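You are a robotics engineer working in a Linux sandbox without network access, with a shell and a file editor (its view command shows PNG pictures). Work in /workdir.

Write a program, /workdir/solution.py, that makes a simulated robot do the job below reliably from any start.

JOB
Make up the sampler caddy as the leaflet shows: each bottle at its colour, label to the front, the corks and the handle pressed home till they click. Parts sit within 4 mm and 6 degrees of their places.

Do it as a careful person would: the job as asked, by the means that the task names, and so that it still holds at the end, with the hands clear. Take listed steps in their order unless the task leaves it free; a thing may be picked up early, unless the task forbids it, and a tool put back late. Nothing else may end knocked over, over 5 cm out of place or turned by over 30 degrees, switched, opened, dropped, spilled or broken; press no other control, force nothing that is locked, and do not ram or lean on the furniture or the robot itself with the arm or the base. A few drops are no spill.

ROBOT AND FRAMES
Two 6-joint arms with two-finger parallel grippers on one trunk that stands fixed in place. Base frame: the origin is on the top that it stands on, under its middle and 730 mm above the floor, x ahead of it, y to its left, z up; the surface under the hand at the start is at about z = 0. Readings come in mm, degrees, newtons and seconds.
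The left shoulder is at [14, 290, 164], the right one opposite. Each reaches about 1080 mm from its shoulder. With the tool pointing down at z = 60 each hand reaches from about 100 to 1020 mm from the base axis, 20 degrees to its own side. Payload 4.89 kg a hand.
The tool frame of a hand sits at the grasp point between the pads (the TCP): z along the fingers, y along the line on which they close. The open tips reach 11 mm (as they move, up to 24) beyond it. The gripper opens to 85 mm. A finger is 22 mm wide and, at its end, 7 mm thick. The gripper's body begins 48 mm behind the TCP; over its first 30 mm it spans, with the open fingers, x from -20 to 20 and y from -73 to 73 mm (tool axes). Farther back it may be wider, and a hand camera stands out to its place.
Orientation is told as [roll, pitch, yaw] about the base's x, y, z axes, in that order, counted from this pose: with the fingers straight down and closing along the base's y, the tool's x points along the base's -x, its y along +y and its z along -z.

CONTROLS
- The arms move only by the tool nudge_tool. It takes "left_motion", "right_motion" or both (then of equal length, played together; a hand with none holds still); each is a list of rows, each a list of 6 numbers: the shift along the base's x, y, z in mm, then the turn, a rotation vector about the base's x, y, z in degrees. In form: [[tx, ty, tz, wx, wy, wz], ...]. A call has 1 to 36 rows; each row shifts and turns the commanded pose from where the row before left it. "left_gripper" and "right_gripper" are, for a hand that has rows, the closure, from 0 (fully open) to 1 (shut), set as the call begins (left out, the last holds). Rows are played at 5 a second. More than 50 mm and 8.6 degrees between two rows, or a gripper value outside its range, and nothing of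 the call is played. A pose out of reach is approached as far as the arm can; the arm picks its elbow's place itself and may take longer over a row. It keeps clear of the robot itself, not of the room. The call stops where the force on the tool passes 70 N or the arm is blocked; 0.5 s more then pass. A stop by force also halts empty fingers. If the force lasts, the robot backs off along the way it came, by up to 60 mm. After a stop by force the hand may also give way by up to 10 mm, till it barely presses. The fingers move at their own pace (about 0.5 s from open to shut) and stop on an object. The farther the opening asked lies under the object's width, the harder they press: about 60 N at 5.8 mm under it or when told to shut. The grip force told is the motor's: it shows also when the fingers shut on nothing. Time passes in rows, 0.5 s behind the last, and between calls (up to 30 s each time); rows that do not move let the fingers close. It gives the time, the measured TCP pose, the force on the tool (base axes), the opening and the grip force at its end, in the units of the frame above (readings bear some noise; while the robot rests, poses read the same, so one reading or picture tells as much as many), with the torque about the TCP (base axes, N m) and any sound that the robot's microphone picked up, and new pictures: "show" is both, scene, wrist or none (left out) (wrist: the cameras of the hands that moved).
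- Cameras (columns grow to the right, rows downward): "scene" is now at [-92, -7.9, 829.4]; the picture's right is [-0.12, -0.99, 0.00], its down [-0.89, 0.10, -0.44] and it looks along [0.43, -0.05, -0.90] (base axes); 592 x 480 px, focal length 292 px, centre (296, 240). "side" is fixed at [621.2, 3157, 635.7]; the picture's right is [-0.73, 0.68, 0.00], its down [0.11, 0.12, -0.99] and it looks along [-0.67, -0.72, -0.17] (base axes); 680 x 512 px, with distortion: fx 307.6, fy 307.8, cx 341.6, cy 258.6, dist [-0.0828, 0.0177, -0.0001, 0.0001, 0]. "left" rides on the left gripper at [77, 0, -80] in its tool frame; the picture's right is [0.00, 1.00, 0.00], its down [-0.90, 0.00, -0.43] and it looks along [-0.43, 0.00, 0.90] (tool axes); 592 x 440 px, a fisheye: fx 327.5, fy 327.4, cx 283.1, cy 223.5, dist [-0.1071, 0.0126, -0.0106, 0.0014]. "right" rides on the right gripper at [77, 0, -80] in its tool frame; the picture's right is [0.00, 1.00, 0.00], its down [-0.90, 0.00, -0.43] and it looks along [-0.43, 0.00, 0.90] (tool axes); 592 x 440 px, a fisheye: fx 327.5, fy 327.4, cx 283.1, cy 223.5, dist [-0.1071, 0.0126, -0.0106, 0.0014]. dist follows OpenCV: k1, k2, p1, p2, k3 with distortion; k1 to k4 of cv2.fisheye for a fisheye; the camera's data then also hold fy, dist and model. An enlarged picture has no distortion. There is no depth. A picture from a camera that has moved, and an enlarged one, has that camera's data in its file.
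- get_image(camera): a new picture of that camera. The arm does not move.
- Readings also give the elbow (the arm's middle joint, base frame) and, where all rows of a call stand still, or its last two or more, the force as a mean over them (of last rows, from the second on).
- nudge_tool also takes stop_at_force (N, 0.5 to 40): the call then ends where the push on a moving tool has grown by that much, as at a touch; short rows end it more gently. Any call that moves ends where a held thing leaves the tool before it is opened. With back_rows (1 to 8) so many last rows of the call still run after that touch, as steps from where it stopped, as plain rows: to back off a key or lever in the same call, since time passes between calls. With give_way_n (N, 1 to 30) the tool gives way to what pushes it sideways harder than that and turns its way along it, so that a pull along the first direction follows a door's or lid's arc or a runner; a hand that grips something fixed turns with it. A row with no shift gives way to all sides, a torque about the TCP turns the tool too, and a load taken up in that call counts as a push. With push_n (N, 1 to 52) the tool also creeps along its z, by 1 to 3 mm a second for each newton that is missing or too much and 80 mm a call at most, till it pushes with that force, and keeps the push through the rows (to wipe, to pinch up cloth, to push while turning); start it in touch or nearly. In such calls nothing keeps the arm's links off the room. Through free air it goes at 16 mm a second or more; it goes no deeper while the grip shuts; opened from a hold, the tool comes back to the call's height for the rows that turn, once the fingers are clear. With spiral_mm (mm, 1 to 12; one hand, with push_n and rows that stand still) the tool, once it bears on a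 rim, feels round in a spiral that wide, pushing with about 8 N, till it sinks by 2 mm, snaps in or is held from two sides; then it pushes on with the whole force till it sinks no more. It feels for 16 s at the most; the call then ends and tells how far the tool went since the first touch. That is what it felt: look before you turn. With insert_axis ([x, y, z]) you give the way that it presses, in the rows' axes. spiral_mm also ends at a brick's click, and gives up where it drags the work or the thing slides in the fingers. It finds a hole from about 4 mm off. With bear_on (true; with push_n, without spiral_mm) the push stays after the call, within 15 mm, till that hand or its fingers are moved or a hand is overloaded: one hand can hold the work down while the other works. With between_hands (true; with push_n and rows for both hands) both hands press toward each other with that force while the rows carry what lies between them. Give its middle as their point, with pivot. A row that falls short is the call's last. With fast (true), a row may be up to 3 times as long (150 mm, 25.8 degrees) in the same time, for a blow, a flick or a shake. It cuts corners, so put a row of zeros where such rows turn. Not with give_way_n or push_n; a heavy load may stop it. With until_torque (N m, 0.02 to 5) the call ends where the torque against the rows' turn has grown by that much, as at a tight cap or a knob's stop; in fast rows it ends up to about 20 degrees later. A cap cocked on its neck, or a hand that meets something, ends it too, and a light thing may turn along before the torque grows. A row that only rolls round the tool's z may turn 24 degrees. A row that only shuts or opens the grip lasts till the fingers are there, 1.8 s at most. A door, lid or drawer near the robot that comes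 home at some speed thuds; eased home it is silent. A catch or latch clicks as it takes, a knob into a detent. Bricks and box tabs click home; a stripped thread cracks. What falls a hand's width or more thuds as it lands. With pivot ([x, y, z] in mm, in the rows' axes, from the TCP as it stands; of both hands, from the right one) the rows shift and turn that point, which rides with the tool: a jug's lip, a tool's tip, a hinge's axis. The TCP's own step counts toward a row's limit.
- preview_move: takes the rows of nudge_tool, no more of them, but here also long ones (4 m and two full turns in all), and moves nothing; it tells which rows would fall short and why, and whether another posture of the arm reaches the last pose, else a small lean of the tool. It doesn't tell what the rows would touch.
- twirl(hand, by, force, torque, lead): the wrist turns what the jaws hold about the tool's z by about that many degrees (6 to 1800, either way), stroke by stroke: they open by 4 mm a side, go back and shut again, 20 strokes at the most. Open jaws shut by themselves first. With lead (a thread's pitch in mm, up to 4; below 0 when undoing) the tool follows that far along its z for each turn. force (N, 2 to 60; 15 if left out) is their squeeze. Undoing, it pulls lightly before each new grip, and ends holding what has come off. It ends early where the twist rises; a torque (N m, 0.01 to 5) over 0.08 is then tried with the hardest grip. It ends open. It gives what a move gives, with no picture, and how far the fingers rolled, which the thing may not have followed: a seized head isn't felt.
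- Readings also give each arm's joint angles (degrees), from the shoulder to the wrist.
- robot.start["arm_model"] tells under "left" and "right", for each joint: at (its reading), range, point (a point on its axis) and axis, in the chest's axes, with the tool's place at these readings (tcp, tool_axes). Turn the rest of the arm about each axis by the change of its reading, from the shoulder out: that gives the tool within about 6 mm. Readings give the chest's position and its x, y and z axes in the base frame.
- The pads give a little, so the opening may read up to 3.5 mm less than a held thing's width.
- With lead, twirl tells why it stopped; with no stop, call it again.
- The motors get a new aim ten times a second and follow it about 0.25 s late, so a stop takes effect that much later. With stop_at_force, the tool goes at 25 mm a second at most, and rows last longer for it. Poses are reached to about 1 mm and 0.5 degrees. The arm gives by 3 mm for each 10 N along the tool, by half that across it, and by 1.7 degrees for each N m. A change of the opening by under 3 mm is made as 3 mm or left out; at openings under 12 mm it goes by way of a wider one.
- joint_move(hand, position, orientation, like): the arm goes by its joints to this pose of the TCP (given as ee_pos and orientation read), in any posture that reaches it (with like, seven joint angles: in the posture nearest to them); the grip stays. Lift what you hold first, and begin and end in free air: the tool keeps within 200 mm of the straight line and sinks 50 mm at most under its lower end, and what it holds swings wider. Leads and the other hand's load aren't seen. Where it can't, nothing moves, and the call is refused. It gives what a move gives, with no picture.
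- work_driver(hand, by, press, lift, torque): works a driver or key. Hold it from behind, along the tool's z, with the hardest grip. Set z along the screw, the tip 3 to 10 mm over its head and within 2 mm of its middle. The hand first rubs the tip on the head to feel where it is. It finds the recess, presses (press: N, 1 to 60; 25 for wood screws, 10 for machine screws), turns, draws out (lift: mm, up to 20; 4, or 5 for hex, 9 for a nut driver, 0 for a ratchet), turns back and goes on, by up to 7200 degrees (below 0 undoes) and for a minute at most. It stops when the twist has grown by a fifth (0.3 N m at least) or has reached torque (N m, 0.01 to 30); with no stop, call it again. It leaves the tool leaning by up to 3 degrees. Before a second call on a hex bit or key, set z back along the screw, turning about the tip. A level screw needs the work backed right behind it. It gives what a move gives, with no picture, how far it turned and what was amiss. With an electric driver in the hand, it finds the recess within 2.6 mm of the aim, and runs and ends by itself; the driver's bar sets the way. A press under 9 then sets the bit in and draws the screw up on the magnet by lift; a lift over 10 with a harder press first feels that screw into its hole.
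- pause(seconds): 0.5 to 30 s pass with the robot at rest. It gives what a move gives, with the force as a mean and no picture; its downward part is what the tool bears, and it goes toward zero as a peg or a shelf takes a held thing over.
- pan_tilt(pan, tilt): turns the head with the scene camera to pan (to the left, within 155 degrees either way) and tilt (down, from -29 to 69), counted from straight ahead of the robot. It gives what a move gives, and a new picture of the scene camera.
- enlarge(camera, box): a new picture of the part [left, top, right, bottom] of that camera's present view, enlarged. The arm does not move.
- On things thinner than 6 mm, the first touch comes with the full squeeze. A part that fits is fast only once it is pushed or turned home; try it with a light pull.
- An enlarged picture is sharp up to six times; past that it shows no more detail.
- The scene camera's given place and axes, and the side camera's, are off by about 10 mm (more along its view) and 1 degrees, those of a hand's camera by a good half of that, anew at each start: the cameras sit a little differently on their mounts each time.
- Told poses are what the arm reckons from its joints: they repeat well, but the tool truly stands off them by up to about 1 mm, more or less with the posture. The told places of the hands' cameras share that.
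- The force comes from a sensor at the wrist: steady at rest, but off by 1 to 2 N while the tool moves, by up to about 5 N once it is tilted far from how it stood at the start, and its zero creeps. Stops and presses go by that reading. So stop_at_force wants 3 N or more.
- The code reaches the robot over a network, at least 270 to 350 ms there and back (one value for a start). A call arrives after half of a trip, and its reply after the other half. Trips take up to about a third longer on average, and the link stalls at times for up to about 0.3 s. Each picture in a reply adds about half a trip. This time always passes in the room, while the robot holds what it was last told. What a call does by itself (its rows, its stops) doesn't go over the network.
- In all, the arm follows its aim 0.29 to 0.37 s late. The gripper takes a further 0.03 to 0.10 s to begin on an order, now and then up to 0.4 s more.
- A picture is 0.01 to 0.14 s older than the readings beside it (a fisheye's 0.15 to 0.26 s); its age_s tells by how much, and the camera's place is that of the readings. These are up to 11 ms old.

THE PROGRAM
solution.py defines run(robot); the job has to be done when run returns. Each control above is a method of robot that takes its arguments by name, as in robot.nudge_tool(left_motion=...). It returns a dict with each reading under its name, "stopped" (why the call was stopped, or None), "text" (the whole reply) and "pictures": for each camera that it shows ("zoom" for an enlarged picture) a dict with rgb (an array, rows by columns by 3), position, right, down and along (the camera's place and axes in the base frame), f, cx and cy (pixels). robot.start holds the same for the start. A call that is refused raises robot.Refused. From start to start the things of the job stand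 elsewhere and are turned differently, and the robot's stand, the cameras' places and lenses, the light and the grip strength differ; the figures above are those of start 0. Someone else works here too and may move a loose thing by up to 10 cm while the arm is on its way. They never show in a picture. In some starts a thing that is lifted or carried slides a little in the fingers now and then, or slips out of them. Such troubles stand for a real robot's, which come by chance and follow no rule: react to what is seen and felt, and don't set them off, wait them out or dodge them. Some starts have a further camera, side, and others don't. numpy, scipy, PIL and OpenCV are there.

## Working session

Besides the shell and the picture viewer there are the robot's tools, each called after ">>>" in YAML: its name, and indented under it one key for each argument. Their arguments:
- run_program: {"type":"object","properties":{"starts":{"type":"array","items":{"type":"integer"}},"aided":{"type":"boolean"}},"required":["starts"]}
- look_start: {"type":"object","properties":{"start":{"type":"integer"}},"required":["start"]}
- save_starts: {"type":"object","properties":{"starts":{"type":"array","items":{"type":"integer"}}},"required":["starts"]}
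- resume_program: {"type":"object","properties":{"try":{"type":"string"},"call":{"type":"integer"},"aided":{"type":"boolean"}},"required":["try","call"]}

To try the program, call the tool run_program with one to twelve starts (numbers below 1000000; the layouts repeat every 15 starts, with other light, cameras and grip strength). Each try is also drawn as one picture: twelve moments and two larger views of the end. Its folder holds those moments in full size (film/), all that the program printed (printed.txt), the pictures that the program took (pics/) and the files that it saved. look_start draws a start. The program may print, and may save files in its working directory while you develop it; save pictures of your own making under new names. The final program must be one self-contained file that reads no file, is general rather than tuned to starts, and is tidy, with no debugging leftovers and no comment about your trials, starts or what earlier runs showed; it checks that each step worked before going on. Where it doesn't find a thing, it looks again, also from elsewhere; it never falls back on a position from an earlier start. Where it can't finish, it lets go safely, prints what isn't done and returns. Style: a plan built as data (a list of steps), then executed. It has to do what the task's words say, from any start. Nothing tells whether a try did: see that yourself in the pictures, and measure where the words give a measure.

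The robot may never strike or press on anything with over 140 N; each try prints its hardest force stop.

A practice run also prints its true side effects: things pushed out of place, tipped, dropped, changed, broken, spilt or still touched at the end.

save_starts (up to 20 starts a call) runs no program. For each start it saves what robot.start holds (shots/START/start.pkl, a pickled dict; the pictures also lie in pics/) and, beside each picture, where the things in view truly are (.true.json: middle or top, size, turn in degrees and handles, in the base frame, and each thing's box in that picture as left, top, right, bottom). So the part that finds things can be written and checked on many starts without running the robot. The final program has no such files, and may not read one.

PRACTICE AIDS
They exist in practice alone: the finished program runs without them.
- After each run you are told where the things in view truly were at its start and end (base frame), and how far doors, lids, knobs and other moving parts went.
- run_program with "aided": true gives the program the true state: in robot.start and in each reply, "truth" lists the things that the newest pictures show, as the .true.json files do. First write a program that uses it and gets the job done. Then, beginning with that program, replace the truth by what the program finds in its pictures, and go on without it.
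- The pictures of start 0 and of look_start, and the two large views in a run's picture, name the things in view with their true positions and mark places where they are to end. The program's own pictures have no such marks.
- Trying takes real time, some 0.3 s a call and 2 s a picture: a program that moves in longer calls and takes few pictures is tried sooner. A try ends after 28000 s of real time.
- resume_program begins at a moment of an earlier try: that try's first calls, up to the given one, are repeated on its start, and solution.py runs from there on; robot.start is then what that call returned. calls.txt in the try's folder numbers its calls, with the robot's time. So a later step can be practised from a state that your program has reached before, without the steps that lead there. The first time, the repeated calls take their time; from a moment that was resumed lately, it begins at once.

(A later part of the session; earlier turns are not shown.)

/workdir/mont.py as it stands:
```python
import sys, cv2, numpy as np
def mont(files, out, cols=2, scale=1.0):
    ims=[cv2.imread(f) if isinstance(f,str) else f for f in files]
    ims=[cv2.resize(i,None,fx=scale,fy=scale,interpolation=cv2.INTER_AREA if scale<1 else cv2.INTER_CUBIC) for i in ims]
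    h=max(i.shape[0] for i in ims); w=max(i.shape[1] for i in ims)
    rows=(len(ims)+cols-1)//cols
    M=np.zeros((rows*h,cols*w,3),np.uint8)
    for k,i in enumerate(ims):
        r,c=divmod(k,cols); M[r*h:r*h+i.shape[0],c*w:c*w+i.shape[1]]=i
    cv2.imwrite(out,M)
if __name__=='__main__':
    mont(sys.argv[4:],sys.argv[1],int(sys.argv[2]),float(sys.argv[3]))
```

```bash
cd /workdir && cat src/30_parts.py src/40_hand.py
```

```text
# ---------------------------------------------------------------- the parts (origin under the middle, front to -y)

PITCH, FLOOR, WALL, POST, PIN_X = 47.1, 8.0, 44.8, 112.0, 100.65
BOTTLE_HEIGHT, YOKE_THICK, STEM, PIN = 135.0, 5.8, 14.7, 19.5


def caddy_shape():
    shape = Shape(6)
    length, width, inner, gap, groove, depth = 109.5, 29.95, 91.8, 21.4, 3.12, 3.4
    for k in (-1, 1):
        shape.path([(k * length, -width, POST), (k * length, width, POST),
                    (k * inner, width, POST), (k * inner, -width, POST)], closed=True)
        shape.ring((k * PIN_X, 0, POST), 4.63, count=12)
        shape.solid((k * inner, -width, 0), (k * length, width, POST))
        shape.solid((-inner, k * (gap + depth), 0), (inner, k * width, WALL))
        shape.line((k * length, -width, 3), (k * length, width, 3))
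        shape.line((-length, k * width, 3), (length, k * width, 3))
        shape.line((k * inner, -gap, FLOOR), (k * inner, gap, FLOOR))
        shape.line((-inner, k * width, WALL), (inner, k * width, WALL))
        for j in (-1, 1):
            shape.line((k * length, j * width, 3), (k * length, j * width, POST))
            shape.line((k * inner, j * width, WALL), (k * inner, j * width, POST))
        ends = [-inner, -PITCH - groove, -PITCH + groove, -groove, groove, PITCH - groove, PITCH + groove, inner]
        for a, b in zip(ends[::2], ends[1::2]):
            shape.line((a, k * gap, WALL), (b, k * gap, WALL))
            shape.line((a, k * gap, FLOOR), (b, k * gap, FLOOR))
            shape.solid((a, k * gap, 0), (b, k * width, WALL))
        for x in (-PITCH, 0, PITCH):
            shape.path([(x - groove, k * gap, WALL), (x - groove, k * (gap + depth), WALL),
                        (x + groove, k * (gap + depth), WALL), (x + groove, k * gap, WALL)])
    shape.solid((-inner, -width, 0), (inner, width, FLOOR))
    return shape


def divider_shape():
    shape = Shape(6, 1)
    shape.box((-2.43, -23.6, 1.5), (2.43, 23.6, 58.5), 0.3)
    for k in (-1, 1):
        shape.line((-2.2, k * 22.3, 58.5), (2.2, k * 22.3, 58.5), facing=(0, k, 0))
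    shape.solid((-2.4, -23.5, 3), (2.4, 23.5, 58.4))
    return shape


def bottle_shape():
    shape = Shape(6, fringe=6)
    shape.box((-17.4, -17.4, 6), (17.4, 17.4, 88), 2, above=20)
    shape.box((-20.1, -20.1, 0), (20.1, 20.1, 90), 4.5, above=20)
    shape.solid((-16.9, -16.9, 6), (16.9, 16.9, 87.5))
    shape.rod((0, 0, 103), (0, 0, 133), 10.5, solid=False)
    shape.ring((0, 0, BOTTLE_HEIGHT + 0.2), 8.45, count=16)
    shape.ring((0, 0, BOTTLE_HEIGHT + 0.2), 9.0, count=16)
    shape.spacing = 3
    for x in (-15, 15):
        shape.line((x, -20.4, 41.4), (x, -20.4, 83.2), facing=-EY)
    for z in (41.4, 46.3, 74.3, 83.2):
        shape.line((-15, -20.4, z), (15, -20.4, z), facing=-EY)
    return shape


def yoke_shape():
    shape = Shape(8)
    shape.box((-109.5, -21, 0), (109.5, 21, YOKE_THICK), 0.3)
    shape.solid((-109.5, -21, 0), (109.5, 21, YOKE_THICK))
    for k in (-1.5, -0.5, 0.5, 1.5):
        shape.ring((k * PITCH, 0, YOKE_THICK), 12.25)
    for k in (-1, 1):
        shape.ring((k * PIN_X, 0, YOKE_THICK), 5.5, count=12)
    return shape


def cork_shape():
    shape = Shape(4)
    shape.ring((0, 0, 27), 13.4, count=24)
    shape.ring((0, 0, 26), 14.4, count=24)
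    shape.ring((0, 0, STEM), 14.4, count=24)
    shape.rod((0, 0, STEM), (0, 0, 26), 14.4)
    shape.rod((0, 0, 2), (0, 0, STEM), 7)
    return shape


def handle_shape():
    shape, height, bend = Shape(6), 94.5, 16
    shape.rod((-41, 0, height), (41, 0, height), 9.9)
    for k in (-1, 1):
        shape.ring((k * 45.15, 0, height), 7.4, axis=EX, count=12)
        shape.rod((k * 47, 0, height), (k * (PIN_X - bend), 0, height), 3.85)
        arc = [(k * (PIN_X - bend + bend * np.sin(a)), 0, height - bend + bend * np.cos(a))
               for a in np.linspace(0, np.pi / 2, 5)]
        for a, b in zip(arc, arc[1:]):
            shape.rod(a, b, 3.85)
        shape.rod((k * PIN_X, 0, PIN + 8), (k * PIN_X, 0, height - bend), 3.85)
        shape.rod((k * PIN_X, 0, 4), (k * PIN_X, 0, PIN), 3.9)
        shape.rod((k * PIN_X, 0, PIN), (k * PIN_X, 0, PIN + 4.8), 7.95)
        shape.ring((k * PIN_X, 0, PIN + 4.8), 7.95, count=40)
    return shape


@dataclass(eq=False)
class Kind:
    """What all parts of one kind share. Heights count from the part's foot, entry from the table."""
    name: str
    shape: Shape
    rest: float
    height: float
    symmetry: tuple = (0,)
    width: float = 0.0
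    tips: float = 0.0
    grip_yaws: tuple = ()
    entry: float = 0.0
    racked: float = 0.0


AROUND = tuple(range(0, 360, 30))
CADDY = Kind("caddy", caddy_shape(), 0.0, POST, (0, 180))
DIVIDER = Kind("divider", divider_shape(), 8.0, 58.0, (0, 180), 5.0, 45.0, (90, -90), WALL, 16.0)
BOTTLE = Kind("bottle", bottle_shape(), 8.0, BOTTLE_HEIGHT, (0,), 21.0, 110.0, (90, 70, 110, 45, 135), 66.0)
YOKE = Kind("yoke", yoke_shape(), 16.0, YOKE_THICK, (0, 180), 42.0, -3.0, (0, 180), FLOOR + BOTTLE_HEIGHT)
CORK = Kind("cork", cork_shape(), 9.3, 27.0, AROUND, 28.6, STEM + 1.5, AROUND, FLOOR + BOTTLE_HEIGHT, STEM - 0.5)
HANDLE = Kind("handle", handle_shape(), 8.5, 104.5, (0, 180), 19.8, 82.5, (0, 180), POST + YOKE_THICK, PIN - 0.5)


class Part(Body):
    def __init__(self, kind, name, pose=None):
        super().__init__(kind.shape)
        self.kind, self.name, self.pose, self.slot = kind, name, pose, None
        self.sunk = kind.racked

    def hold(self, hand, pose):
        """From now on the pose counts from this hand's tool frame, and fits turn it about the pads' middle."""
        self.hand, self.pose, self.pivot, self.sunk = hand, pose, inverse(pose) @ frame((0, 0, 12)), 0.0

    def world(self):
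        return self.pose if self.hand is None else self.hand.pose @ self.pose

    def points(self):
        return apply(self.world(), self.shape.points)


# ---------------------------------------------------------------- the arms

UPPER_ARM, FOREARM, SIDE_OFFSET, WRIST_LINK, TOOL_LENGTH = 425.0, 392.0, 134.0, 100.0, 242.0
FULL_SPAN, FULL_OPENING = 806.0, 85.0


class Fault(Exception):
    """Something went wrong that another try may mend."""


def between(a, b, share):
    axes = Rotation.from_rotvec(share * Rotation.from_matrix(b[:3, :3] @ a[:3, :3].T).as_rotvec()).as_matrix()
    return frame(a[:3, 3] + share * (b[:3, 3] - a[:3, 3]), axes @ a[:3, :3])


def row(a, b):
    return np.r_[b[:3, 3] - a[:3, 3], Rotation.from_matrix(b[:3, :3] @ a[:3, :3].T).as_rotvec(degrees=True)]


def apart(a, b):
    """Distance and angle between two poses."""
    step = row(a, b)
    return np.linalg.norm(step[:3]), np.linalg.norm(step[3:])


def paced(curve, step):
    """Poses along curve(0..1), one a row, that start and end gently."""
    shares = np.linspace(0, 1, 31)
    poses = [curve(share) for share in shares]
    lengths = np.r_[0, np.cumsum([np.max(np.divide(apart(a, b), (step, 7.5))) for a, b in zip(poses, poses[1:])])]
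    if lengths[-1] < 1e-3:
        return []
    speeds = [0.4, 0.45, 0.15] if lengths[-1] < 1 else [0.3, 0.7] + [1] * int(lengths[-1] - 1) + [0.7, 0.35, 0.1, 0]
    if sum(speeds) < lengths[-1]:
        speeds.insert(2, 1)
    return [curve(np.interp(at, lengths, shares)) for at in np.cumsum(speeds) / sum(speeds) * lengths[-1]]


def line(start, end, step):
    return paced(lambda share: between(start, end, share), step)


class Hand:
    """An arm with its gripper and camera. A posture is azimuth, reach, TCP height, pitch, roll and spin."""

    def __init__(self, robot, name, elbow_room):
        self.robot, self.name, self.elbow_room = robot, name, elbow_room
        self.side = 1 if name == "left" else -1
        self.base = np.add(robot.start["chest position"], robot.start["arm_model"][name]["point"][0])
        self.lens, self.mount, self.calibrated = Lens(robot.start["pictures"][name]), Body(), False
        self.heard = []
        self.read(robot.start)
        self.aim = self.pose

    def read(self, reply):
        axes = Rotation.from_euler("xyz", reply[self.name + "_orientation"], degrees=True).as_matrix() @ DOWN
        self.pose = frame(reply[self.name + "_ee_pos"], axes)
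        self.opening, self.force = reply[self.name + "_width"], np.array(reply[self.name + "_wrist_force"])
        self.reply = reply
        self.heard += [str(reply["heard"])] if reply.get("heard") else []

    def posture(self, pose):
        wrist = pose[:3, 3] - TOOL_LENGTH * pose[:3, 2] - self.base
        reach = np.sqrt(max(wrist[:2] @ wrist[:2] - SIDE_OFFSET ** 2, 1))
        azimuth = heading(wrist) + self.side * heading((reach, SIDE_OFFSET))
        angles = Rotation.from_matrix(turn(EZ, -azimuth) @ pose[:3, :3] @ DOWN).as_euler("YXZ", degrees=True)
        return np.r_[azimuth, reach, pose[2, 3], angles]

    def pose_at(self, posture):
        swing = turn(EZ, posture[0])
        axes = swing @ Rotation.from_euler("YXZ", posture[3:], degrees=True).as_matrix() @ DOWN
        position = self.base + swing @ (posture[1], -self.side * SIDE_OFFSET, 0) + TOOL_LENGTH * axes[:, 2]
        return frame(np.r_[position[:2], posture[2]], axes)

    def forearm_end(self, posture):
        """Where the forearm ends, outward and upward from the shoulder."""
        pitch, roll = np.radians(posture[3:5])
        height = posture[2] + TOOL_LENGTH * np.cos(pitch) * np.cos(roll) - self.base[2]
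        return np.array([posture[1] - WRIST_LINK * np.cos(pitch), height + WRIST_LINK * np.sin(pitch)])

    def strain(self, pose):
        """A cost for poses that stretch the arm, crowd it, or swing the elbow out behind the robot."""
        posture = self.posture(pose)
        end = self.forearm_end(posture)
        span = np.linalg.norm(end)
        if not 170 < span < FULL_SPAN - 3 or abs(posture[5]) > 165 or abs(posture[4]) > 55 or abs(posture[0]) > 150:
            return np.inf
        slope = np.radians(heading(end)) + np.arccos((UPPER_ARM ** 2 + span ** 2 - FOREARM ** 2) / (2 * UPPER_ARM * span))
        back = max(0, -UPPER_ARM * np.cos(slope))
        outward = -self.side * back * np.sin(np.radians(posture[0]))
        tool = (apply(pose, [(0, 0, -60), (0, 0, -150), (0, 0, -TOOL_LENGTH), (65, 0, -85)]) - self.base)
        tool = tool @ turn(EZ, posture[0]) + (0, self.side * SIDE_OFFSET, 0)
        upper_arm = np.array([np.cos(slope), 0, np.sin(slope)])
        gaps = np.linalg.norm(tool - np.outer(np.clip(tool @ upper_arm, 0, UPPER_ARM), upper_arm), axis=1)
        excess = [(back - 120) / (120 if self.side > 0 else 15), (outward - self.elbow_room) / 20, (span - 785) / 25, (145 - gaps.min()) / 15,
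                  (abs(posture[5]) - 150) / 12]
        return float(np.square(np.maximum(excess, 0)).sum())

    def leg(self, start, end):
        """A curve between two postures: a chord that neither nears the base nor leaves the arm's reach."""
        ends = [posture[1] * np.exp(1j * np.radians(posture[0])) for posture in (start, end)]

        def curve(share):
            posture, point = start + share * (end - start), ends[0] + share * (ends[1] - ends[0])
            posture[:2] = np.angle(point, deg=True), max(abs(point), min(start[1], end[1]))
            outward, upward = self.forearm_end(posture)
            posture[1] -= max(0, outward - np.sqrt(max((FULL_SPAN - 3) ** 2 - upward ** 2, 0)))
            return self.pose_at(posture)
        return curve

    def route(self, start, target, height, step=42):
        first, last = self.posture(start), self.posture(target)
        stops = [first] + [np.r_[p[:2], max(p[2], height), p[3:]] for p in (first, last)] + [last]
        return [pose for a, b in zip(stops, stops[1:]) for pose in paced(self.leg(a, b), step)]

    def rows(self, poses):
        return {self.name + "_motion": [row(a, b).tolist() for a, b in zip([self.aim] + poses, poses)]}

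    def reaches(self, poses):
        """Ask the robot whether it can follow these poses."""
        poses = [poses[k] for k in np.unique(np.linspace(0, len(poses) - 1, 30).round().astype(int))]
        try:
            text = self.robot.preview_move(**self.rows(poses))["text"]
            if "every row is in reach" not in text: print('   PREVIEW', text[:330].replace(chr(10), ' '))  # dev
            return "every row is in reach" in text
        except self.robot.Refused:
            return False

    def play(self, poses, opening=None, **options):
        """Drive the tool through poses, one a row. False if it did not get to the last."""
        if opening is not None:
            options[self.name + "_gripper"] = float(np.clip(1 - opening / FULL_OPENING, 0, 1))
        for first in range(0, len(poses), 36):
            chunk = poses[first:first + 36]
            self.read(self.robot.nudge_tool(**self.rows(chunk), **options))
            note_call(self, chunk, options)  # dev
            distance, angle = apart(self.pose, chunk[-1])
            self.aim = self.pose if self.reply["stopped"] or distance > 1.3 or angle > 0.8 else chunk[-1]
            if self.reply["stopped"] or distance > 4:
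                return False
        return True

    def fingers(self, opening):
        self.play([self.aim], opening)

    def move(self, target, step=30, opening=None):
        return self.play(line(self.aim, target, step) + [target], opening)

    def creep(self, stages, force):
        """Go through (pose, mm a row) stages. False if the tool met something on the way."""
        poses = [self.aim]
        for target, step in stages:
            start, count = poses[-1], int(np.ceil(np.max(np.divide(apart(poses[-1], target), (step, 2))) + 1e-6))
            poses += [between(start, target, (k + 1) / count) for k in range(count)]
        return self.play(poses[1:], stop_at_force=force)

    def push(self, force, rows, **options):
        """Bear down with this force. The arm gives under it, so its aim ends up below the tool."""
        self.play([self.aim] * rows, push_n=force, insert_axis=[0, 0, -1], **options)
        self.aim = shifted(self.pose, (0, 0, 0 if self.reply["stopped"] else -0.3 * max(self.force[2], 0)))

    def settle(self, target):
        """Go to a pose close by as exactly as the arm can."""
        for _ in range(3):
            self.move(target)
            error = np.abs(row(self.pose, target))
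            if error[:2].max() < 0.65 and error[2] < 1.5 and error[3:].max() < 0.45:
                return
            self.aim = self.pose

    def travel(self, target, height, opening=None, lift=0):
        """Go to a pose by way of this height, after easing straight up by lift."""
        start = shifted(self.aim, (0, 0, lift))
        distance, angle = apart(start, target)
        way = line(start, target, 30) if distance < 25 and angle < 20 else self.route(start, target, height)
        if not self.play(line(self.aim, start, 10)[:-3] + way + [target], opening):
            raise Fault(f"the {self.name} hand did not get through: {self.reply['stopped']}")

    def look(self, points=None, margin=12):
        """A picture, enlarged round these points (base frame) if they leave room for that."""
        box = None
        if points is not None:
            pixels = self.lens.pixels(apply(inverse(self.pose @ CAMERA @ self.mount.pose), points))
            pixels = np.clip(pixels, 0, self.lens.size - 1)
            half = max(np.ptp(pixels, axis=0).max() / 2 + margin, 50)
            if half < 190:
                middle = np.clip((pixels.min(0) + pixels.max(0)) / 2, half, self.lens.size - 1 - half)
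                box = [int(v) for v in np.r_[middle - half, middle + half]]
        if box is None:
            picture = self.robot.get_image(camera=self.name)
        else:
            picture = self.robot.enlarge(camera=self.name, box=box)
        view = View(picture["pictures"]["zoom" if box else self.name], self)
        note_view(view, picture)  # dev
        return view
```

```bash
cd /workdir && cat src/60_job.py; cat devhooks.py dev.py pr.sh
```

```text
# ---------------------------------------------------------------- the job

CLEAR_HEIGHT = 172.0


def grip_pose(kind, yaw, pitch):
    """The tool in the part's frame, with the lowest corner of the fingers at the kind's height for it."""
    axes, lean = pointing_down(yaw, pitch), np.sin(np.radians(pitch))
    tips = turn(EZ, yaw) @ (-9 * lean, 0, kind.tips + 11 * abs(lean))
    return frame(tips - fingertip(kind.width) * axes[:, 2], axes)


def backed_off(pose, distance):
    return shifted(pose, -distance * pose[:3, 2])


def camera_at(target, distance, yaw, pitch):
    """The tool pose at which the camera looks at target from that distance."""
    axes = pointing_down(yaw, pitch)
    return frame(target - axes @ (CAMERA[:3, 3] + distance * CAMERA[:3, 2]), axes)


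class Job:
    def __init__(self, robot):
        self.robot = robot
        self.hands = [Hand(robot, "left", 150), Hand(robot, "right", 25)]
        self.caddy = Part(CADDY, "caddy")
        self.parts = []
        self.active = None

    def known(self):
        return [part for part in [self.caddy] + self.parts if part.pose is not None]

    def park(self, hand):
        hand.travel(hand.pose_at(np.array([-5.0 * hand.side, 400, 600, 0, 0, 0])), 330)

    def use(self, hand):
        if self.active is not hand:
            for other in self.hands:
                if other is not hand:
                    self.park(other)
            self.active = hand

    def survey(self):
        hand = self.hands[0]
        self.use(hand)
        views = []
        for target, distance, yaw, pitch in [((270, 130, 0), 440, 0, 30), ((280, 290, 0), 420, 55, -3), ((280, 290, 0), 400, 130, -3), ((330, -60, 0), 440, -20, 10),
                                             ((320, -270, 0), 400, -90, 0), ((320, -330, 0), 380, -30, 0), ((320, -330, 0), 380, -130, 0)]:
            pose = camera_at(np.array(target), distance, yaw, pitch)
            print('survey', pose[:3, 3], hand.strain(pose), hand.posture(pose))  # dev
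            if hand.strain(pose) < 5:
                hand.travel(pose, 250, FULL_OPENING)
                views.append(hand.look())
        truth_parts(self)

    def calibrate(self, hand):
        self.use(hand)
        for _ in range(3):
            middle, views = apply(self.caddy.pose, (0, 0, 60)), []
            azimuth = hand.posture(camera_at(middle, 250, 0, 0))[0]
            for spin, distance, pitches in ((-130, 230, (0, 10, 20)), (-45, 310, (25, 15, 35)), (40, 220, (-10, 5, 20)), (125, 250, (15, 0, 30))):
                poses = [camera_at(middle, distance, azimuth + spin, pitch) for pitch in pitches]
                pose = min(poses, key=lambda p: round(hand.strain(p)))
                hand.travel(pose, 200, FULL_OPENING)
                views.append(hand.look(self.caddy.points(), 25))
            freedom = [(self.caddy, self.caddy.pose, [5, 5, 0.2, 0.05, 0.05, 2]), (hand.mount, np.eye(4), [5, 5, 5, 0.6, 0.6, 0.6])]
            freedom += [(view.slack, np.eye(4), [0.3, 0.3, 0.3, 0.05, 0.05, 0.05]) for view in views]
            refine(views, [self.caddy], freedom, self.known(), (7, 5, 4, 3, 2, 1, 0.5, 0.3, 0.2))
            supports = [support([v], self.caddy, self.known(), (0, 1)) for v in views]
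            print('mount', untwist(hand.mount.pose), np.array(supports))  # dev
            if min(supports) > 0.55:
                hand.calibrated = True
                return
            hand.mount.pose = np.eye(4)
            self.lost(hand, self.caddy)
        raise Fault("no calibration")

    def clash(self, tool, opening, part):
        """A cost for the hand coming too near to other parts."""
        shape = gripper_shape(opening)
        shape.solid((20, -28, -115), (102, 28, -60))
        points = np.vstack([other.points() for other in self.known() if other is not part])
        return max(0, 7 - shape.distance(apply(inverse(tool), points)).min()) ** 2 / 3

    def choose(self, part, slot):
        kind, options = part.kind, []
        for hand, yaw, pitch in itertools.product(self.hands, kind.grip_yaws, (0, 15, 25, 35, -15)):
            grip = grip_pose(kind, yaw, pitch)
            tool = part.pose @ grip
            cost = (hand is not self.hands[0]) * 6 + (pitch / 22) ** 2 + (pitch < 0) * 0.5 + hand.strain(tool) + hand.strain(backed_off(tool, 55))
            if kind is BOTTLE:
                cost += ((yaw - 90) / 25) ** 2
            if cost > 50:
                continue
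            cost += self.clash(tool, kind.width + 24, part)
            for spin in kind.symmetry:
                seat = slot @ upright(0, 0, 0, spin)
                end = self.caddy.pose @ seat @ grip
                extra = hand.strain(end) + hand.strain(shifted(end, (0, 0, 50)))
                if extra < 50:
                    extra += self.clash(end, kind.width + 10, part) + abs(hand.posture(end)[5] - hand.posture(tool)[5]) / 400
                    extra += abs(hand.posture(hand.pose)[5] - hand.posture(tool)[5]) / 600
                    if kind is CORK:
                        extra += np.sin(np.radians(yaw + spin)) ** 2
                    options.append((cost + extra, hand, grip, seat, (yaw, pitch, spin)))
        options.sort(key=lambda option: option[0])
        for cost, hand, grip, seat, tag in options[:12]:
            self.use(hand)
            tool = part.pose @ grip
            ok = hand.reaches(hand.route(hand.aim, backed_off(tool, 55), CLEAR_HEIGHT + 25) + [tool])
            print('choose', part.name, round(cost, 2), hand.name, tag, ok)  # dev
            if ok:
                return hand, grip, seat
        raise Fault(f"no way to take the {part.name}")

    def fit_resting(self, view, part, reach):
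        spin, before = 0 if part.kind is CORK else reach * 0.6, part.pose
        search([view], part, [reach, reach, 0, 0, 0, spin], self.known())
        near = part is self.caddy and np.abs(part.away_from(before)).max() < 1.5
        freedom = [(part, before, [0.6, 0.6, 0.1, 0.03, 0.03, 0.4]) if near else (part, part.pose, [3, 3, 0.1, 0.03, 0.03, 0.01 + spin]),
                   (view.slack, np.eye(4), [0.05, 0.05, 0.4, 0.02, 0.02, 0.02])]
        refine([view], [part], freedom, self.known())
        quality = support([view], part, self.known())
        note_fit('rest', view, part, quality, self)  # dev
        return quality

    def best_held(self, views, part, poses, axes, sigma):
        """Leave the held part at that one of these poses which the pictures bear out best; the first has a start."""
        fits = []
        for pose in poses:
            part.hold(part.hand, pose)
            refine(views, [part], [(part, pose, sigma)], self.known(), (0.8, 0.4, 0.25))
            fits.append((support(views, part, self.known(), axes), part.pose))
        best = int(np.argmax([quality + 0.1 * (k == 0) for k, (quality, _) in enumerate(fits)]))
        print('     fits', ' '.join('%02d' % (100 * f[0]) for f in fits))  # dev
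        part.hold(part.hand, fits[best][1])
        return fits[best][0]

    def fit_held(self, view, part, knocked=False):
        """Keep to the pose that the part was taken in, unless the picture shows that it has slid or turned."""
        before, hand = part.pose, part.hand
        sigma = [0.35, 0.5, 0.35, 0.7, 0.3, 2 if part.kind is BOTTLE else 1]
        if part.kind is HANDLE:
            legs = [apply(part.world(), [(x, -22, PIN), (x, 22, PIN)]) for x in (-PIN_X, PIN_X)]
            close = hand.look(max(legs, key=lambda leg: leg[0] @ hand.pose[:3, 0]), 10)
            rolls = [before @ part.pivot @ twist([0, 0, 0, roll, 0, 0]) @ inverse(part.pivot) for roll in sorted(range(-12, 13), key=abs)]
            self.best_held([close], part, rolls, (3,), [0.35, 0.5, 0.35, 0.5, 0.3, 0.5])
            note_fit('roll', close, part, 0, self, before)  # dev
            sigma[3] = 0.3
        drops = [shifted(part.pose, -drop * view.tool[2, :3]) for drop in np.arange(0, 25, 1.5)]
        quality = self.best_held([view], part, drops, (0, 2, 4), sigma)
        if knocked or quality < 0.45:
            poses = [part.pose]
            for start in (before, poses[0]):
                part.hold(hand, start)
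                search([view], part, [5, 0.6, 5, 1, 12, 2], self.known())
                refine([view], [part], [(part, part.pose, [2, 0.4, 2, 0.5, 2, 1])], self.known())
                poses.append(part.pose)
            quality = self.best_held([view], part, poses, (0, 2, 4), sigma)
        note_fit('held', view, part, quality, self, before)  # dev
        return quality

    def track_caddy(self, view, reach):
        before = self.caddy.pose
        quality = self.fit_resting(view, self.caddy, reach)
        self.follow_caddy()
        yoke = [part for part in self.parts if part.kind is YOKE and part.slot is not None]
        if yoke:
            print('     yoke support %.2f' % support([view], yoke[0], self.known(), tolerance=1))  # dev
            quality = max(quality, support([view], yoke[0], self.known(), tolerance=1))
        if quality < 0.6:
            self.caddy.pose = before
            self.follow_caddy()
        return quality >= 0.6

    def follow_caddy(self):
        for part in self.parts:
            if part.slot is not None:
                part.pose = self.caddy.pose @ part.slot

    def pick(self, part, slot):
        kind = part.kind
        hand, grip, seat = self.choose(part, slot)
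        if not hand.calibrated:
            self.calibrate(hand)
        hand.travel(backed_off(part.pose @ grip, 55), CLEAR_HEIGHT + 25, kind.width + 24)
        before = part.pose
        if self.fit_resting(hand.look(part.points(), 20), part, 6) < 0.65:
            part.pose = before
            self.lost(hand, part)
            raise Fault(f"the {part.name} is not where it was")
        tool = part.pose @ grip
        if not hand.creep([(backed_off(tool, 40), 5), (tool, 5), (tool, 5)], 6):
            hand.move(backed_off(tool, 55))
            raise Fault(f"the fingers met something on the way to the {part.name}")
        hand.fingers(0)
        if abs(hand.opening - kind.width) > 2.5:
            hand.fingers(kind.width + 24)
            hand.move(backed_off(tool, 55))
            raise Fault(f"the fingers missed the {part.name}")
        error = untwist(inverse(hand.pose) @ tool)
        print('  grasp error', error, hand.opening, hand.reply[hand.name + '_grip_force'])  # dev
        error[[1, 3] if kind is BOTTLE else [1, 3, 5]] = 0
        part.hold(hand, twist(error) @ inverse(grip))
        part.firm = part.pose  # dev
        return seat

    def carrying(self, part, seat, height):
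        """The tool pose that holds the part over its seat with its foot at this height."""
        goal = self.caddy.pose @ seat
        return shifted(goal, (0, 0, height - goal[2, 3])) @ inverse(part.pose)

    def lookout(self, hand, pose):
        """A pose near this one from which much of the caddy can be seen."""
        def worth(offset):
            tool = shifted(pose, turn(EZ, heading(pose[:3, 0])) @ offset)
            seen = Sight(hand, tool, hand.lens).visible(self.caddy, self.known())[1]
            return min(seen.sum(), 170) - 0.3 * np.linalg.norm(offset) - 20 * hand.strain(tool), tool
        return max(map(worth, itertools.product((0, -40, 40), (0, -55, 55), (0,))), key=lambda pair: pair[0])[1]

    def check_hold(self, part):
        if abs(part.hand.opening - part.kind.width) > 3:
            raise Fault(f"the {part.name} has slipped out")

    def bring(self, part, seat, lift, knocked):
        hand = part.hand
        for _ in range(3):
            high = self.lookout(hand, self.carrying(part, seat, CLEAR_HEIGHT))
            hand.travel(high, high[2, 3], lift=lift)
            self.check_hold(part)
            view, lift = hand.look(np.vstack([self.caddy.points(), part.points()]), 15), 0
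            self.fit_held(view, part, knocked)
            if self.track_caddy(view, 8):
                return
            self.lost(hand, self.caddy)
        raise Fault("the caddy cannot be found")

    def insert(self, part, seat):
        """Lower the held part into its seat; tells how far above it the part came to bear."""
        hand, kind, bottom = part.hand, part.kind, seat[2, 3]
        above = self.carrying(part, seat, kind.entry + 14)
        hand.travel(self.carrying(part, seat, max(kind.entry + 14, part.world()[2, 3])), hand.aim[2, 3] - 20)
        hand.move(self.carrying(part, seat, min(kind.entry + 35, part.world()[2, 3])))
        hand.creep([(above, 5), (above, 5)], 4.5)
        self.check_hold(part)
        cell = apply(self.caddy.pose @ upright(seat[0, 3], 0, 40), list(itertools.product((-45, 45), (-30, 30), (0,))))
        view = hand.look(np.vstack([part.points(), cell]), 15)
        self.fit_held(view, part)
        if kind in (DIVIDER, BOTTLE) and not self.track_caddy(view, 2):
            return np.inf
        hand.settle(self.carrying(part, seat, kind.entry + 5))
        note_truth(self, hand, part, seat)  # dev
        heights = [(kind.entry - 6, 1.5), (min(kind.entry - 7, bottom + 5), 5), (bottom - 4, 1.5)]
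        hand.creep([(self.carrying(part, seat, height), step) for height, step in heights], 4.5)
        print('  depth', part.world()[2, 3] - bottom, hand.force)  # dev
        self.check_hold(part)
        if abs(part.world()[2, 3] - bottom) > 3:
            self.fit_held(hand.look(np.vstack([part.points(), cell]), 15), part)
            print('  depth seen', part.world()[2, 3] - bottom)  # dev
        if bottom + 3 < part.world()[2, 3] < kind.entry + 1.5 and kind is not HANDLE:
            hand.push(8, 4, spiral_mm=2.5)
            print('  SPIRAL', part.world()[2, 3] - bottom, hand.force)  # dev
            if bottom + 3 < part.world()[2, 3] < kind.entry - 8:
                hand.creep([(shifted(hand.aim, (0, 0, bottom - 4 - part.world()[2, 3])), 2)], 4.5)
                print('  depth after', part.world()[2, 3] - bottom, hand.force)  # dev
        self.check_hold(part)
        return part.world()[2, 3] - bottom

    def put(self, part, seat):
        hand, kind = part.hand, part.kind
        for attempt in range(4):
            self.bring(part, seat, 25 if attempt == 0 else max(5, kind.entry + 8 - part.world()[2, 3]), attempt > 0)
            if abs(self.insert(part, seat)) < 3:
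                break
        else:
            raise Fault(f"the {part.name} does not go in")
        hand.fingers(kind.width + 10)
        part.pose, part.hand, part.pivot, part.slot = self.caddy.pose @ seat, None, np.eye(4), seat
        hand.move(backed_off(hand.aim, 45), 20)
        view = hand.look(self.caddy.points(), 15)
        self.track_caddy(view, 3)
        before = part.pose
        search([view], part, [3, 3, 5, 2, 2, 3], self.known())
        refine([view], [part], [(part, before, [1, 1, 2, 1, 1, 2])], self.known())
        note_fit('placed', view, part, support([view], part, self.known()), self, before)  # dev
        if kind in (CORK, HANDLE):
            self.press(hand, part)
        part.pose = before

    def press(self, hand, part):
        top = apply(part.pose, (0, 0, part.kind.height))
        tool = frame(top + (0, 0, fingertip(0)), pointing_down(heading(-hand.pose[:3, 0])))
        hand.move(shifted(tool, (0, 0, 14)), opening=0)
        hand.creep([(shifted(tool, (0, 0, 5)), 4), (shifted(tool, (0, 0, -6)), 2)], 4)
        print('  touch', hand.pose[2, 3] - tool[2, 3], hand.heard)  # dev
        hand.heard.clear()
        for force in (22, 38, 52):
            hand.push(force, 4)
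            print('  push', force, hand.pose[2, 3] - tool[2, 3], hand.force, hand.heard)  # dev
            if hand.heard:
                break
        hand.move(shifted(tool, (0, 0, 20)), 10)
        print('  after', hand.heard, row(hand.pose, shifted(tool, (0, 0, 20))))  # dev
        hand.heard.clear()

    def lost(self, hand, part):
        spot = np.r_[part.world()[:2, 3], 0]
        poses = [camera_at(spot, 400, heading(-hand.pose[:3, 0]) + yaw, pitch) for pitch in (0, 15, 30) for yaw in (0, 45, -45)]
        if part is not self.caddy:
            hand.travel(min(poses, key=lambda pose: round(hand.strain(pose))), 250, FULL_OPENING)
        hand.look()
        truth_update(self, part)
        self.follow_caddy()

    def fit(self, kind, name, x, z):
        slot = upright(x, 0, z)
        for _ in range(4):
            try:
                part = [part for part in self.parts if part.name == name and part.slot is None][0]
                self.put(part, self.pick(part, slot))
                return
            except Fault as fault:
                print("RETRY:", fault)
                if part.hand is not None:
                    hand = part.hand
                    print('holding', hand.opening, part.world()[:3, 3], hand.reply['stopped'])
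                    hand.look()
                    if abs(hand.opening - kind.width) < 3:
                        raise
                    hand.move(shifted(hand.aim, (0, 0, 40)))
                    part.pose, part.hand, part.pivot = part.world(), None, np.eye(4)
                    self.robot.pause(seconds=1.5)
                    self.lost(hand, part)
                    if not TRUTH.get('upright'):
                        return self.parts.remove(part)


def run(robot):
    job = Job(robot)
    try:
        job.survey()
        job.calibrate(job.hands[0])
        for k in (-1, 0, 1):
            job.fit(DIVIDER, "divider", k * PITCH, FLOOR)
        for k, name in zip((-1.5, -0.5, 0.5, 1.5), ("lemon", "melon", "pistachio", "aniseed")):
            job.fit(BOTTLE, name + " bottle", k * PITCH, FLOOR)
        job.fit(YOKE, "yoke", 0, POST)
        for k in (-1.5, -0.5, 0.5, 1.5):
            job.fit(CORK, "cork", k * PITCH, FLOOR + BOTTLE_HEIGHT - STEM + 1.5)
        job.fit(HANDLE, "handle", 0, POST + YOKE_THICK - PIN + 1)
        job.park(job.active)
    except Fault as fault:
        print("gave up:", fault)
    finally:
        note_end()  # dev


# dev hooks
import pickle, time
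np.set_printoptions(precision=2, suppress=True, linewidth=200)
LOG = dict(views=[], fits=[], truth={})
TRUTH = {}
NAMES = {'sampler caddy': 'caddy', 'caddy divider': 'divider', 'neck yoke': 'yoke', 'wood topped cork': 'cork', 'caddy handle': 'handle',
         'lemon sampler bottle': 'lemon bottle', 'melon sampler bottle': 'melon bottle', 'pistachio sampler bottle': 'pistachio bottle', 'aniseed sampler bottle': 'aniseed bottle'}
def kind_of(name):
    return dict(caddy=CADDY, divider=DIVIDER, yoke=YOKE, cork=CORK, handle=HANDLE, bottle=BOTTLE)[name.split()[-1]]
def things(truth):
    if truth is None: return []
    if isinstance(truth, dict): truth = truth.get('things', sum([v if isinstance(v, list) else v.get('things', []) for v in truth.values() if isinstance(v, (list, dict))], []))
    return [t for t in truth if t['name'] in NAMES]
def note_call(hand, chunk, options):
    r = hand.reply
    extra = {k: v for k, v in r.items() if k not in ('text', 'pictures', 'truth', 'stopped', 'clock') and not k.startswith(('left', 'right', 'chest', 'head', 'stopped'))}
    touch = 'changed by as much' in (r['stopped'] or '')
    if extra or not touch and (r['stopped'] or apart(hand.pose, chunk[-1])[0] > 3 and 'push_n' not in options):
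        print('   [%.0f]' % r['clock'], hand.name, 'at', hand.pose[:3, 3], 'off', row(hand.pose, chunk[-1]), 'f', hand.force, 'w', hand.opening, (r['stopped'] or '')[:160], extra)
    LOG['clock'] = r['clock']; LOG.setdefault('calls', []).append({k: v for k, v in r.items() if k not in ('pictures', 'truth', 'text')})
def note_view(view, reply):
    pic = reply['pictures'].get('zoom') or reply['pictures'][view.hand.name]
    view.index = len(LOG['views']); view.truth = things(reply.get('truth'))
    LOG['views'].append(dict(pic={**pic, 'rgb': cv2.imencode('.jpg', pic['rgb'], [cv2.IMWRITE_JPEG_QUALITY, 97, cv2.IMWRITE_JPEG_SAMPLING_FACTOR, cv2.IMWRITE_JPEG_SAMPLING_FACTOR_444])[1]}, tool=view.tool, w=view.hand.opening, hand=view.hand.name, mount=view.mount.pose.copy(), truth=view.truth, clock=LOG.get('clock')))
    for t in view.truth:
        seen = TRUTH.setdefault('seen', [])
        if np.linalg.norm(view.tool[:3, 3] - t['centre']) > 90 or view.hand.opening > 44:
            if not any(u['name'] == t['name'] and np.linalg.norm(np.subtract(u['centre'], t['centre'])) < 4 and abs(wrap(u['yaw'] - t['yaw'])) < 5 for u in seen):
                seen.append(t)
                if view.index > 6: print('     NEW PLACE', t['name'], t['centre'], t['yaw'], 'tilt', t['tilt'])
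    TRUTH['last'] = view.truth
    TRUTH.setdefault('all', []).extend(view.truth)
def true_pose(t):
    kind = kind_of(NAMES[t['name']])
    z = kind.rest if abs(t['foot_top_z'][0] - kind.rest) < 1.1 else t['foot_top_z'][0]
    return upright(t['centre'][0], t['centre'][1], z, t['yaw'])
def nearest_truth(part, truth):
    middle = apply(part.world(), (0, 0, part.kind.height / 2))
    c = [t for t in truth if NAMES[t['name']] == part.name]
    return min(c, key=lambda t: np.linalg.norm(middle - t['centre'])) if c else None
def note_fit(tag, view, part, quality, job, before=None):
    t = nearest_truth(part, view.truth); w = part.world(); s = ''
    if t:
        s = 'vs truth %s yaw %.1f tilt %s' % (apply(w, (0, 0, part.kind.height / 2)) - t['centre'], wrap(heading(w[:, 0]) - t['yaw'], 360 if part.kind in (BOTTLE, CADDY) else 180), t['tilt'])
    if t and tag == 'held':
        e = apply(part.hand.pose @ part.firm, (0, 0, part.kind.height / 2)) - t['centre']
        if np.abs(e).max() > 1.8: s += ' SLIDE %s' % -e
    print('  [%.0f] v%d %s %s q=%.2f' % (LOG.get('clock', 0), view.index, tag, part.name, quality), w[:3, 3], '' if before is None else 'moved %s' % part.away_from(before), s)
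    LOG['fits'].append(dict(view=view.index, tag=tag, name=part.name, pose=part.pose.copy(), held=part.hand is not None, q=quality, before=before, firm=getattr(part, 'firm', None), slack=view.slack.pose.copy(),
                            others=[(p.name, p.pose.copy(), p.hand is not None) for p in job.known() if p is not part]))
def note_truth(job, hand, part, seat):
    print('  entry offset', row(job.caddy.pose @ seat, part.world()))
def truth_parts(job):
    for t in TRUTH['all'] + things(job.robot.start.get('truth')):
        name = NAMES[t['name']]; pose = true_pose(t)
        if name == 'caddy': job.caddy.pose = pose
        elif not any(p.name == name and np.linalg.norm(p.pose[:3, 3] - pose[:3, 3]) < 20 for p in job.parts):
            job.parts.append(Part(kind_of(name), name, pose))
    print('parts', [(p.name, p.pose[:2, 3]) for p in job.known()])
def truth_update(job, part):
    others = [p for p in job.parts if p is not part and p.name == part.name]
    c = [t for t in TRUTH['last'] if NAMES[t['name']] == part.name and not any(np.linalg.norm(p.world()[:2, 3] - t['centre'][:2]) < 8 for p in others)]
    t = nearest_truth(part, c)
    print('TRUTH UPDATE', part.name, part.pose[:3, 3], heading(part.pose[:, 0]), t)
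    TRUTH['upright'] = bool(t) and t['tilt'] < 5
    if t: part.pose = true_pose(t)
def note_end():
    pickle.dump(LOG, open('log.pkl', 'wb'))
import pickle, glob, sys, os
from mont import mont
for _f in sorted(glob.glob('/workdir/src/*.py')):
    exec(compile(open(_f).read(),_f,'exec'))
np.set_printoptions(precision=2,suppress=True,linewidth=170)
class FakeHand:
    def __init__(s,pose,opening=85,mount=None): s.pose,s.opening,s.mount=pose,opening,mount or Body()
def logview(l,mount=None):
    return View(l['pic'],FakeHand(frame(l['p'],l['R']),l.get('w',85),mount))
def draw(view,bodies,others=(),scale=1,tol=0.5,gr=False):
    im=cv2.cvtColor(view.rgb,cv2.COLOR_RGB2BGR); im=cv2.resize(im,None,fx=scale,fy=scale,interpolation=cv2.INTER_CUBIC)
    for e in edges_of([view],bodies,others,3):
        near=np.abs(e.offsets)<np.maximum(tol*e.scale,1.0)[:,None]; ok=(e.strength*near).max(1)>0
        for p,n,o in zip(e.pixels,e.normals,ok):
            t=np.array([-n[1],n[0]])*2; q=lambda x:tuple(int(v) for v in np.rint(((x+.5)*scale-.5)*16))
            cv2.line(im,q(p-t),q(p+t),(0,255,0) if o else (0,0,255),1,cv2.LINE_AA,4)
    return im
def measure(views,build,dims,bodies,freedom,free_dims,others=(),spreads=(2,1.5,1,.7,.5,.3,.2,.15,.15),sig=3.):
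    """fit dims of a shape together with poses"""
    memo=[]; orig=Shape.pieces; state={'k':0}
    def pieces(self,length):
        if state['k']>=len(memo): memo.append(orig(self,length))
        state['k']+=1; return memo[state['k']-1]
    def make(d):
        state['k']=0; Shape.pieces=pieces
        try: return build(**d)
        finally: Shape.pieces=orig
    d0=dict(dims); dims=dict(dims)
    prior=np.r_[np.concatenate([1/np.square(s) for _,_,s in freedom]),np.full(len(free_dims),1/sig**2)]
    for spread in spreads:
        sh=make(dims)
        for b in bodies: b.shape=sh
        alts=[make({**dims,k:dims[k]+.05}) for k in free_dims]
        found=edges_of(views,bodies,others,3*spread+1); slopes=[]
        for e in found:
            parts=[e.jacobian(b) for b,_,_ in freedom]; pl=e.view.place(e.body); eye=inverse(pl)[:3,3]
            ex=[((a.outline(eye)[e.index]-e.points)*20*(e.slope@pl[:3,:3])).sum(1)[:,None] for a in alts]
            slopes.append(np.hstack([np.zeros((e.count,6)) if p is None else p for p in parts]+ex))
        away=np.r_[np.concatenate([b.away_from(x) for b,x,_ in freedom]),[dims[k]-d0[k] for k in free_dims]]
        step=np.zeros(len(prior))
        for _ in range(8):
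            N=np.diag(prior); pull=-prior*away
            for e,s in zip(found,slopes):
                o,w=e.match(s@step,spread); w=w/(.36+(.15*e.scale)**2); N+=s.T@(s*w[:,None]); pull+=s.T@(w*o)
            step=np.linalg.solve(N,pull)
        for k,(b,_,_) in enumerate(freedom): b.step(step[6*k:6*k+6])
        for k,s in zip(free_dims,step[6*len(freedom):]): dims[k]+=s
    sd=np.sqrt(np.diag(np.linalg.inv(N)))[6*len(freedom):]
    print('  '.join(f'{k}={dims[k]:.2f}({s:.2f})' for k,s in zip(free_dims,sd)))
    for b in bodies: b.shape=make(dims)
    return dims
def kind_of(name):
    return dict(caddy=CADDY, divider=DIVIDER, yoke=YOKE, cork=CORK, handle=HANDLE, bottle=BOTTLE)[name.split()[-1]]
class Log:
    def __init__(s,run):
        s.dir=glob.glob(f'/workdir/runs/{run:03d}_*')[0] if isinstance(run,int) else f'/workdir/runs/{run}'; s.log=pickle.load(open(s.dir+'/log.pkl','rb')); s.fits=s.log['fits']; s.n=len(s.log['views'])
    def view(s,i,mount=None):
        l=s.log['views'][i]; pic={**l['pic'],'rgb':cv2.imdecode(l['pic']['rgb'],1)}
        v=View(pic,FakeHand(l['tool'],l['w'],mount or Body(pose=l['mount'].copy()))); v.truth=l['truth']; v.index=i; return v
    def fit(s,k):
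        f=s.fits[k]; v=s.view(f['view']); v.slack.pose=f['slack'].copy()
        def mk(n,p,h):
            q=Part(kind_of(n),n,p.copy())
            if h: q.sunk=0; q.hand=v.hand; q.pivot=inverse(q.pose)@frame((0,0,12))
            return q
        return v,mk(f['name'],f['pose'],f['held']),[mk(*o) for o in f['others']]
    def find(s,view,tag=None,name=None):
        return [k for k,f in enumerate(s.fits) if f['view']==view and tag in (None,f['tag']) and name in (None,f['name'])]
    def show(s,views,out='tmp/a.png',cols=3,scale=1,plain=False):
        ims=[]
        for i in views:
            ks=s.find(i); v=s.view(i); im=cv2.cvtColor(v.rgb,cv2.COLOR_RGB2BGR)
            if ks and not plain:
                fs=[s.fit(k) for k in ks]; v=fs[-1][0]; bodies=list({p.name:p for _,p,_ in fs}.values())
                im=draw(v,bodies,[o for o in fs[-1][2] if not any(o.name==b.name and np.allclose(o.pose,b.pose,atol=12) for b in bodies)])
            cv2.putText(im,str(i),(5,22),0,.8,(255,255,255),2); ims.append(im)
        mont(ims,out,cols,scale)
#!/bin/bash
grep -v '^left\|^right\|^chest\|^head\|^clock\|^survey\|^parts\|^calib' runs/$1/printed.txt | sed 's/stopped in row/row/; s/; the commanded pose is now the measured one//; s/it sank and bears again, or is held from two sides/SANK/; s/the left tool went since the first touch/went/; s/  */ /g' | cut -c1-${2:-170}
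```

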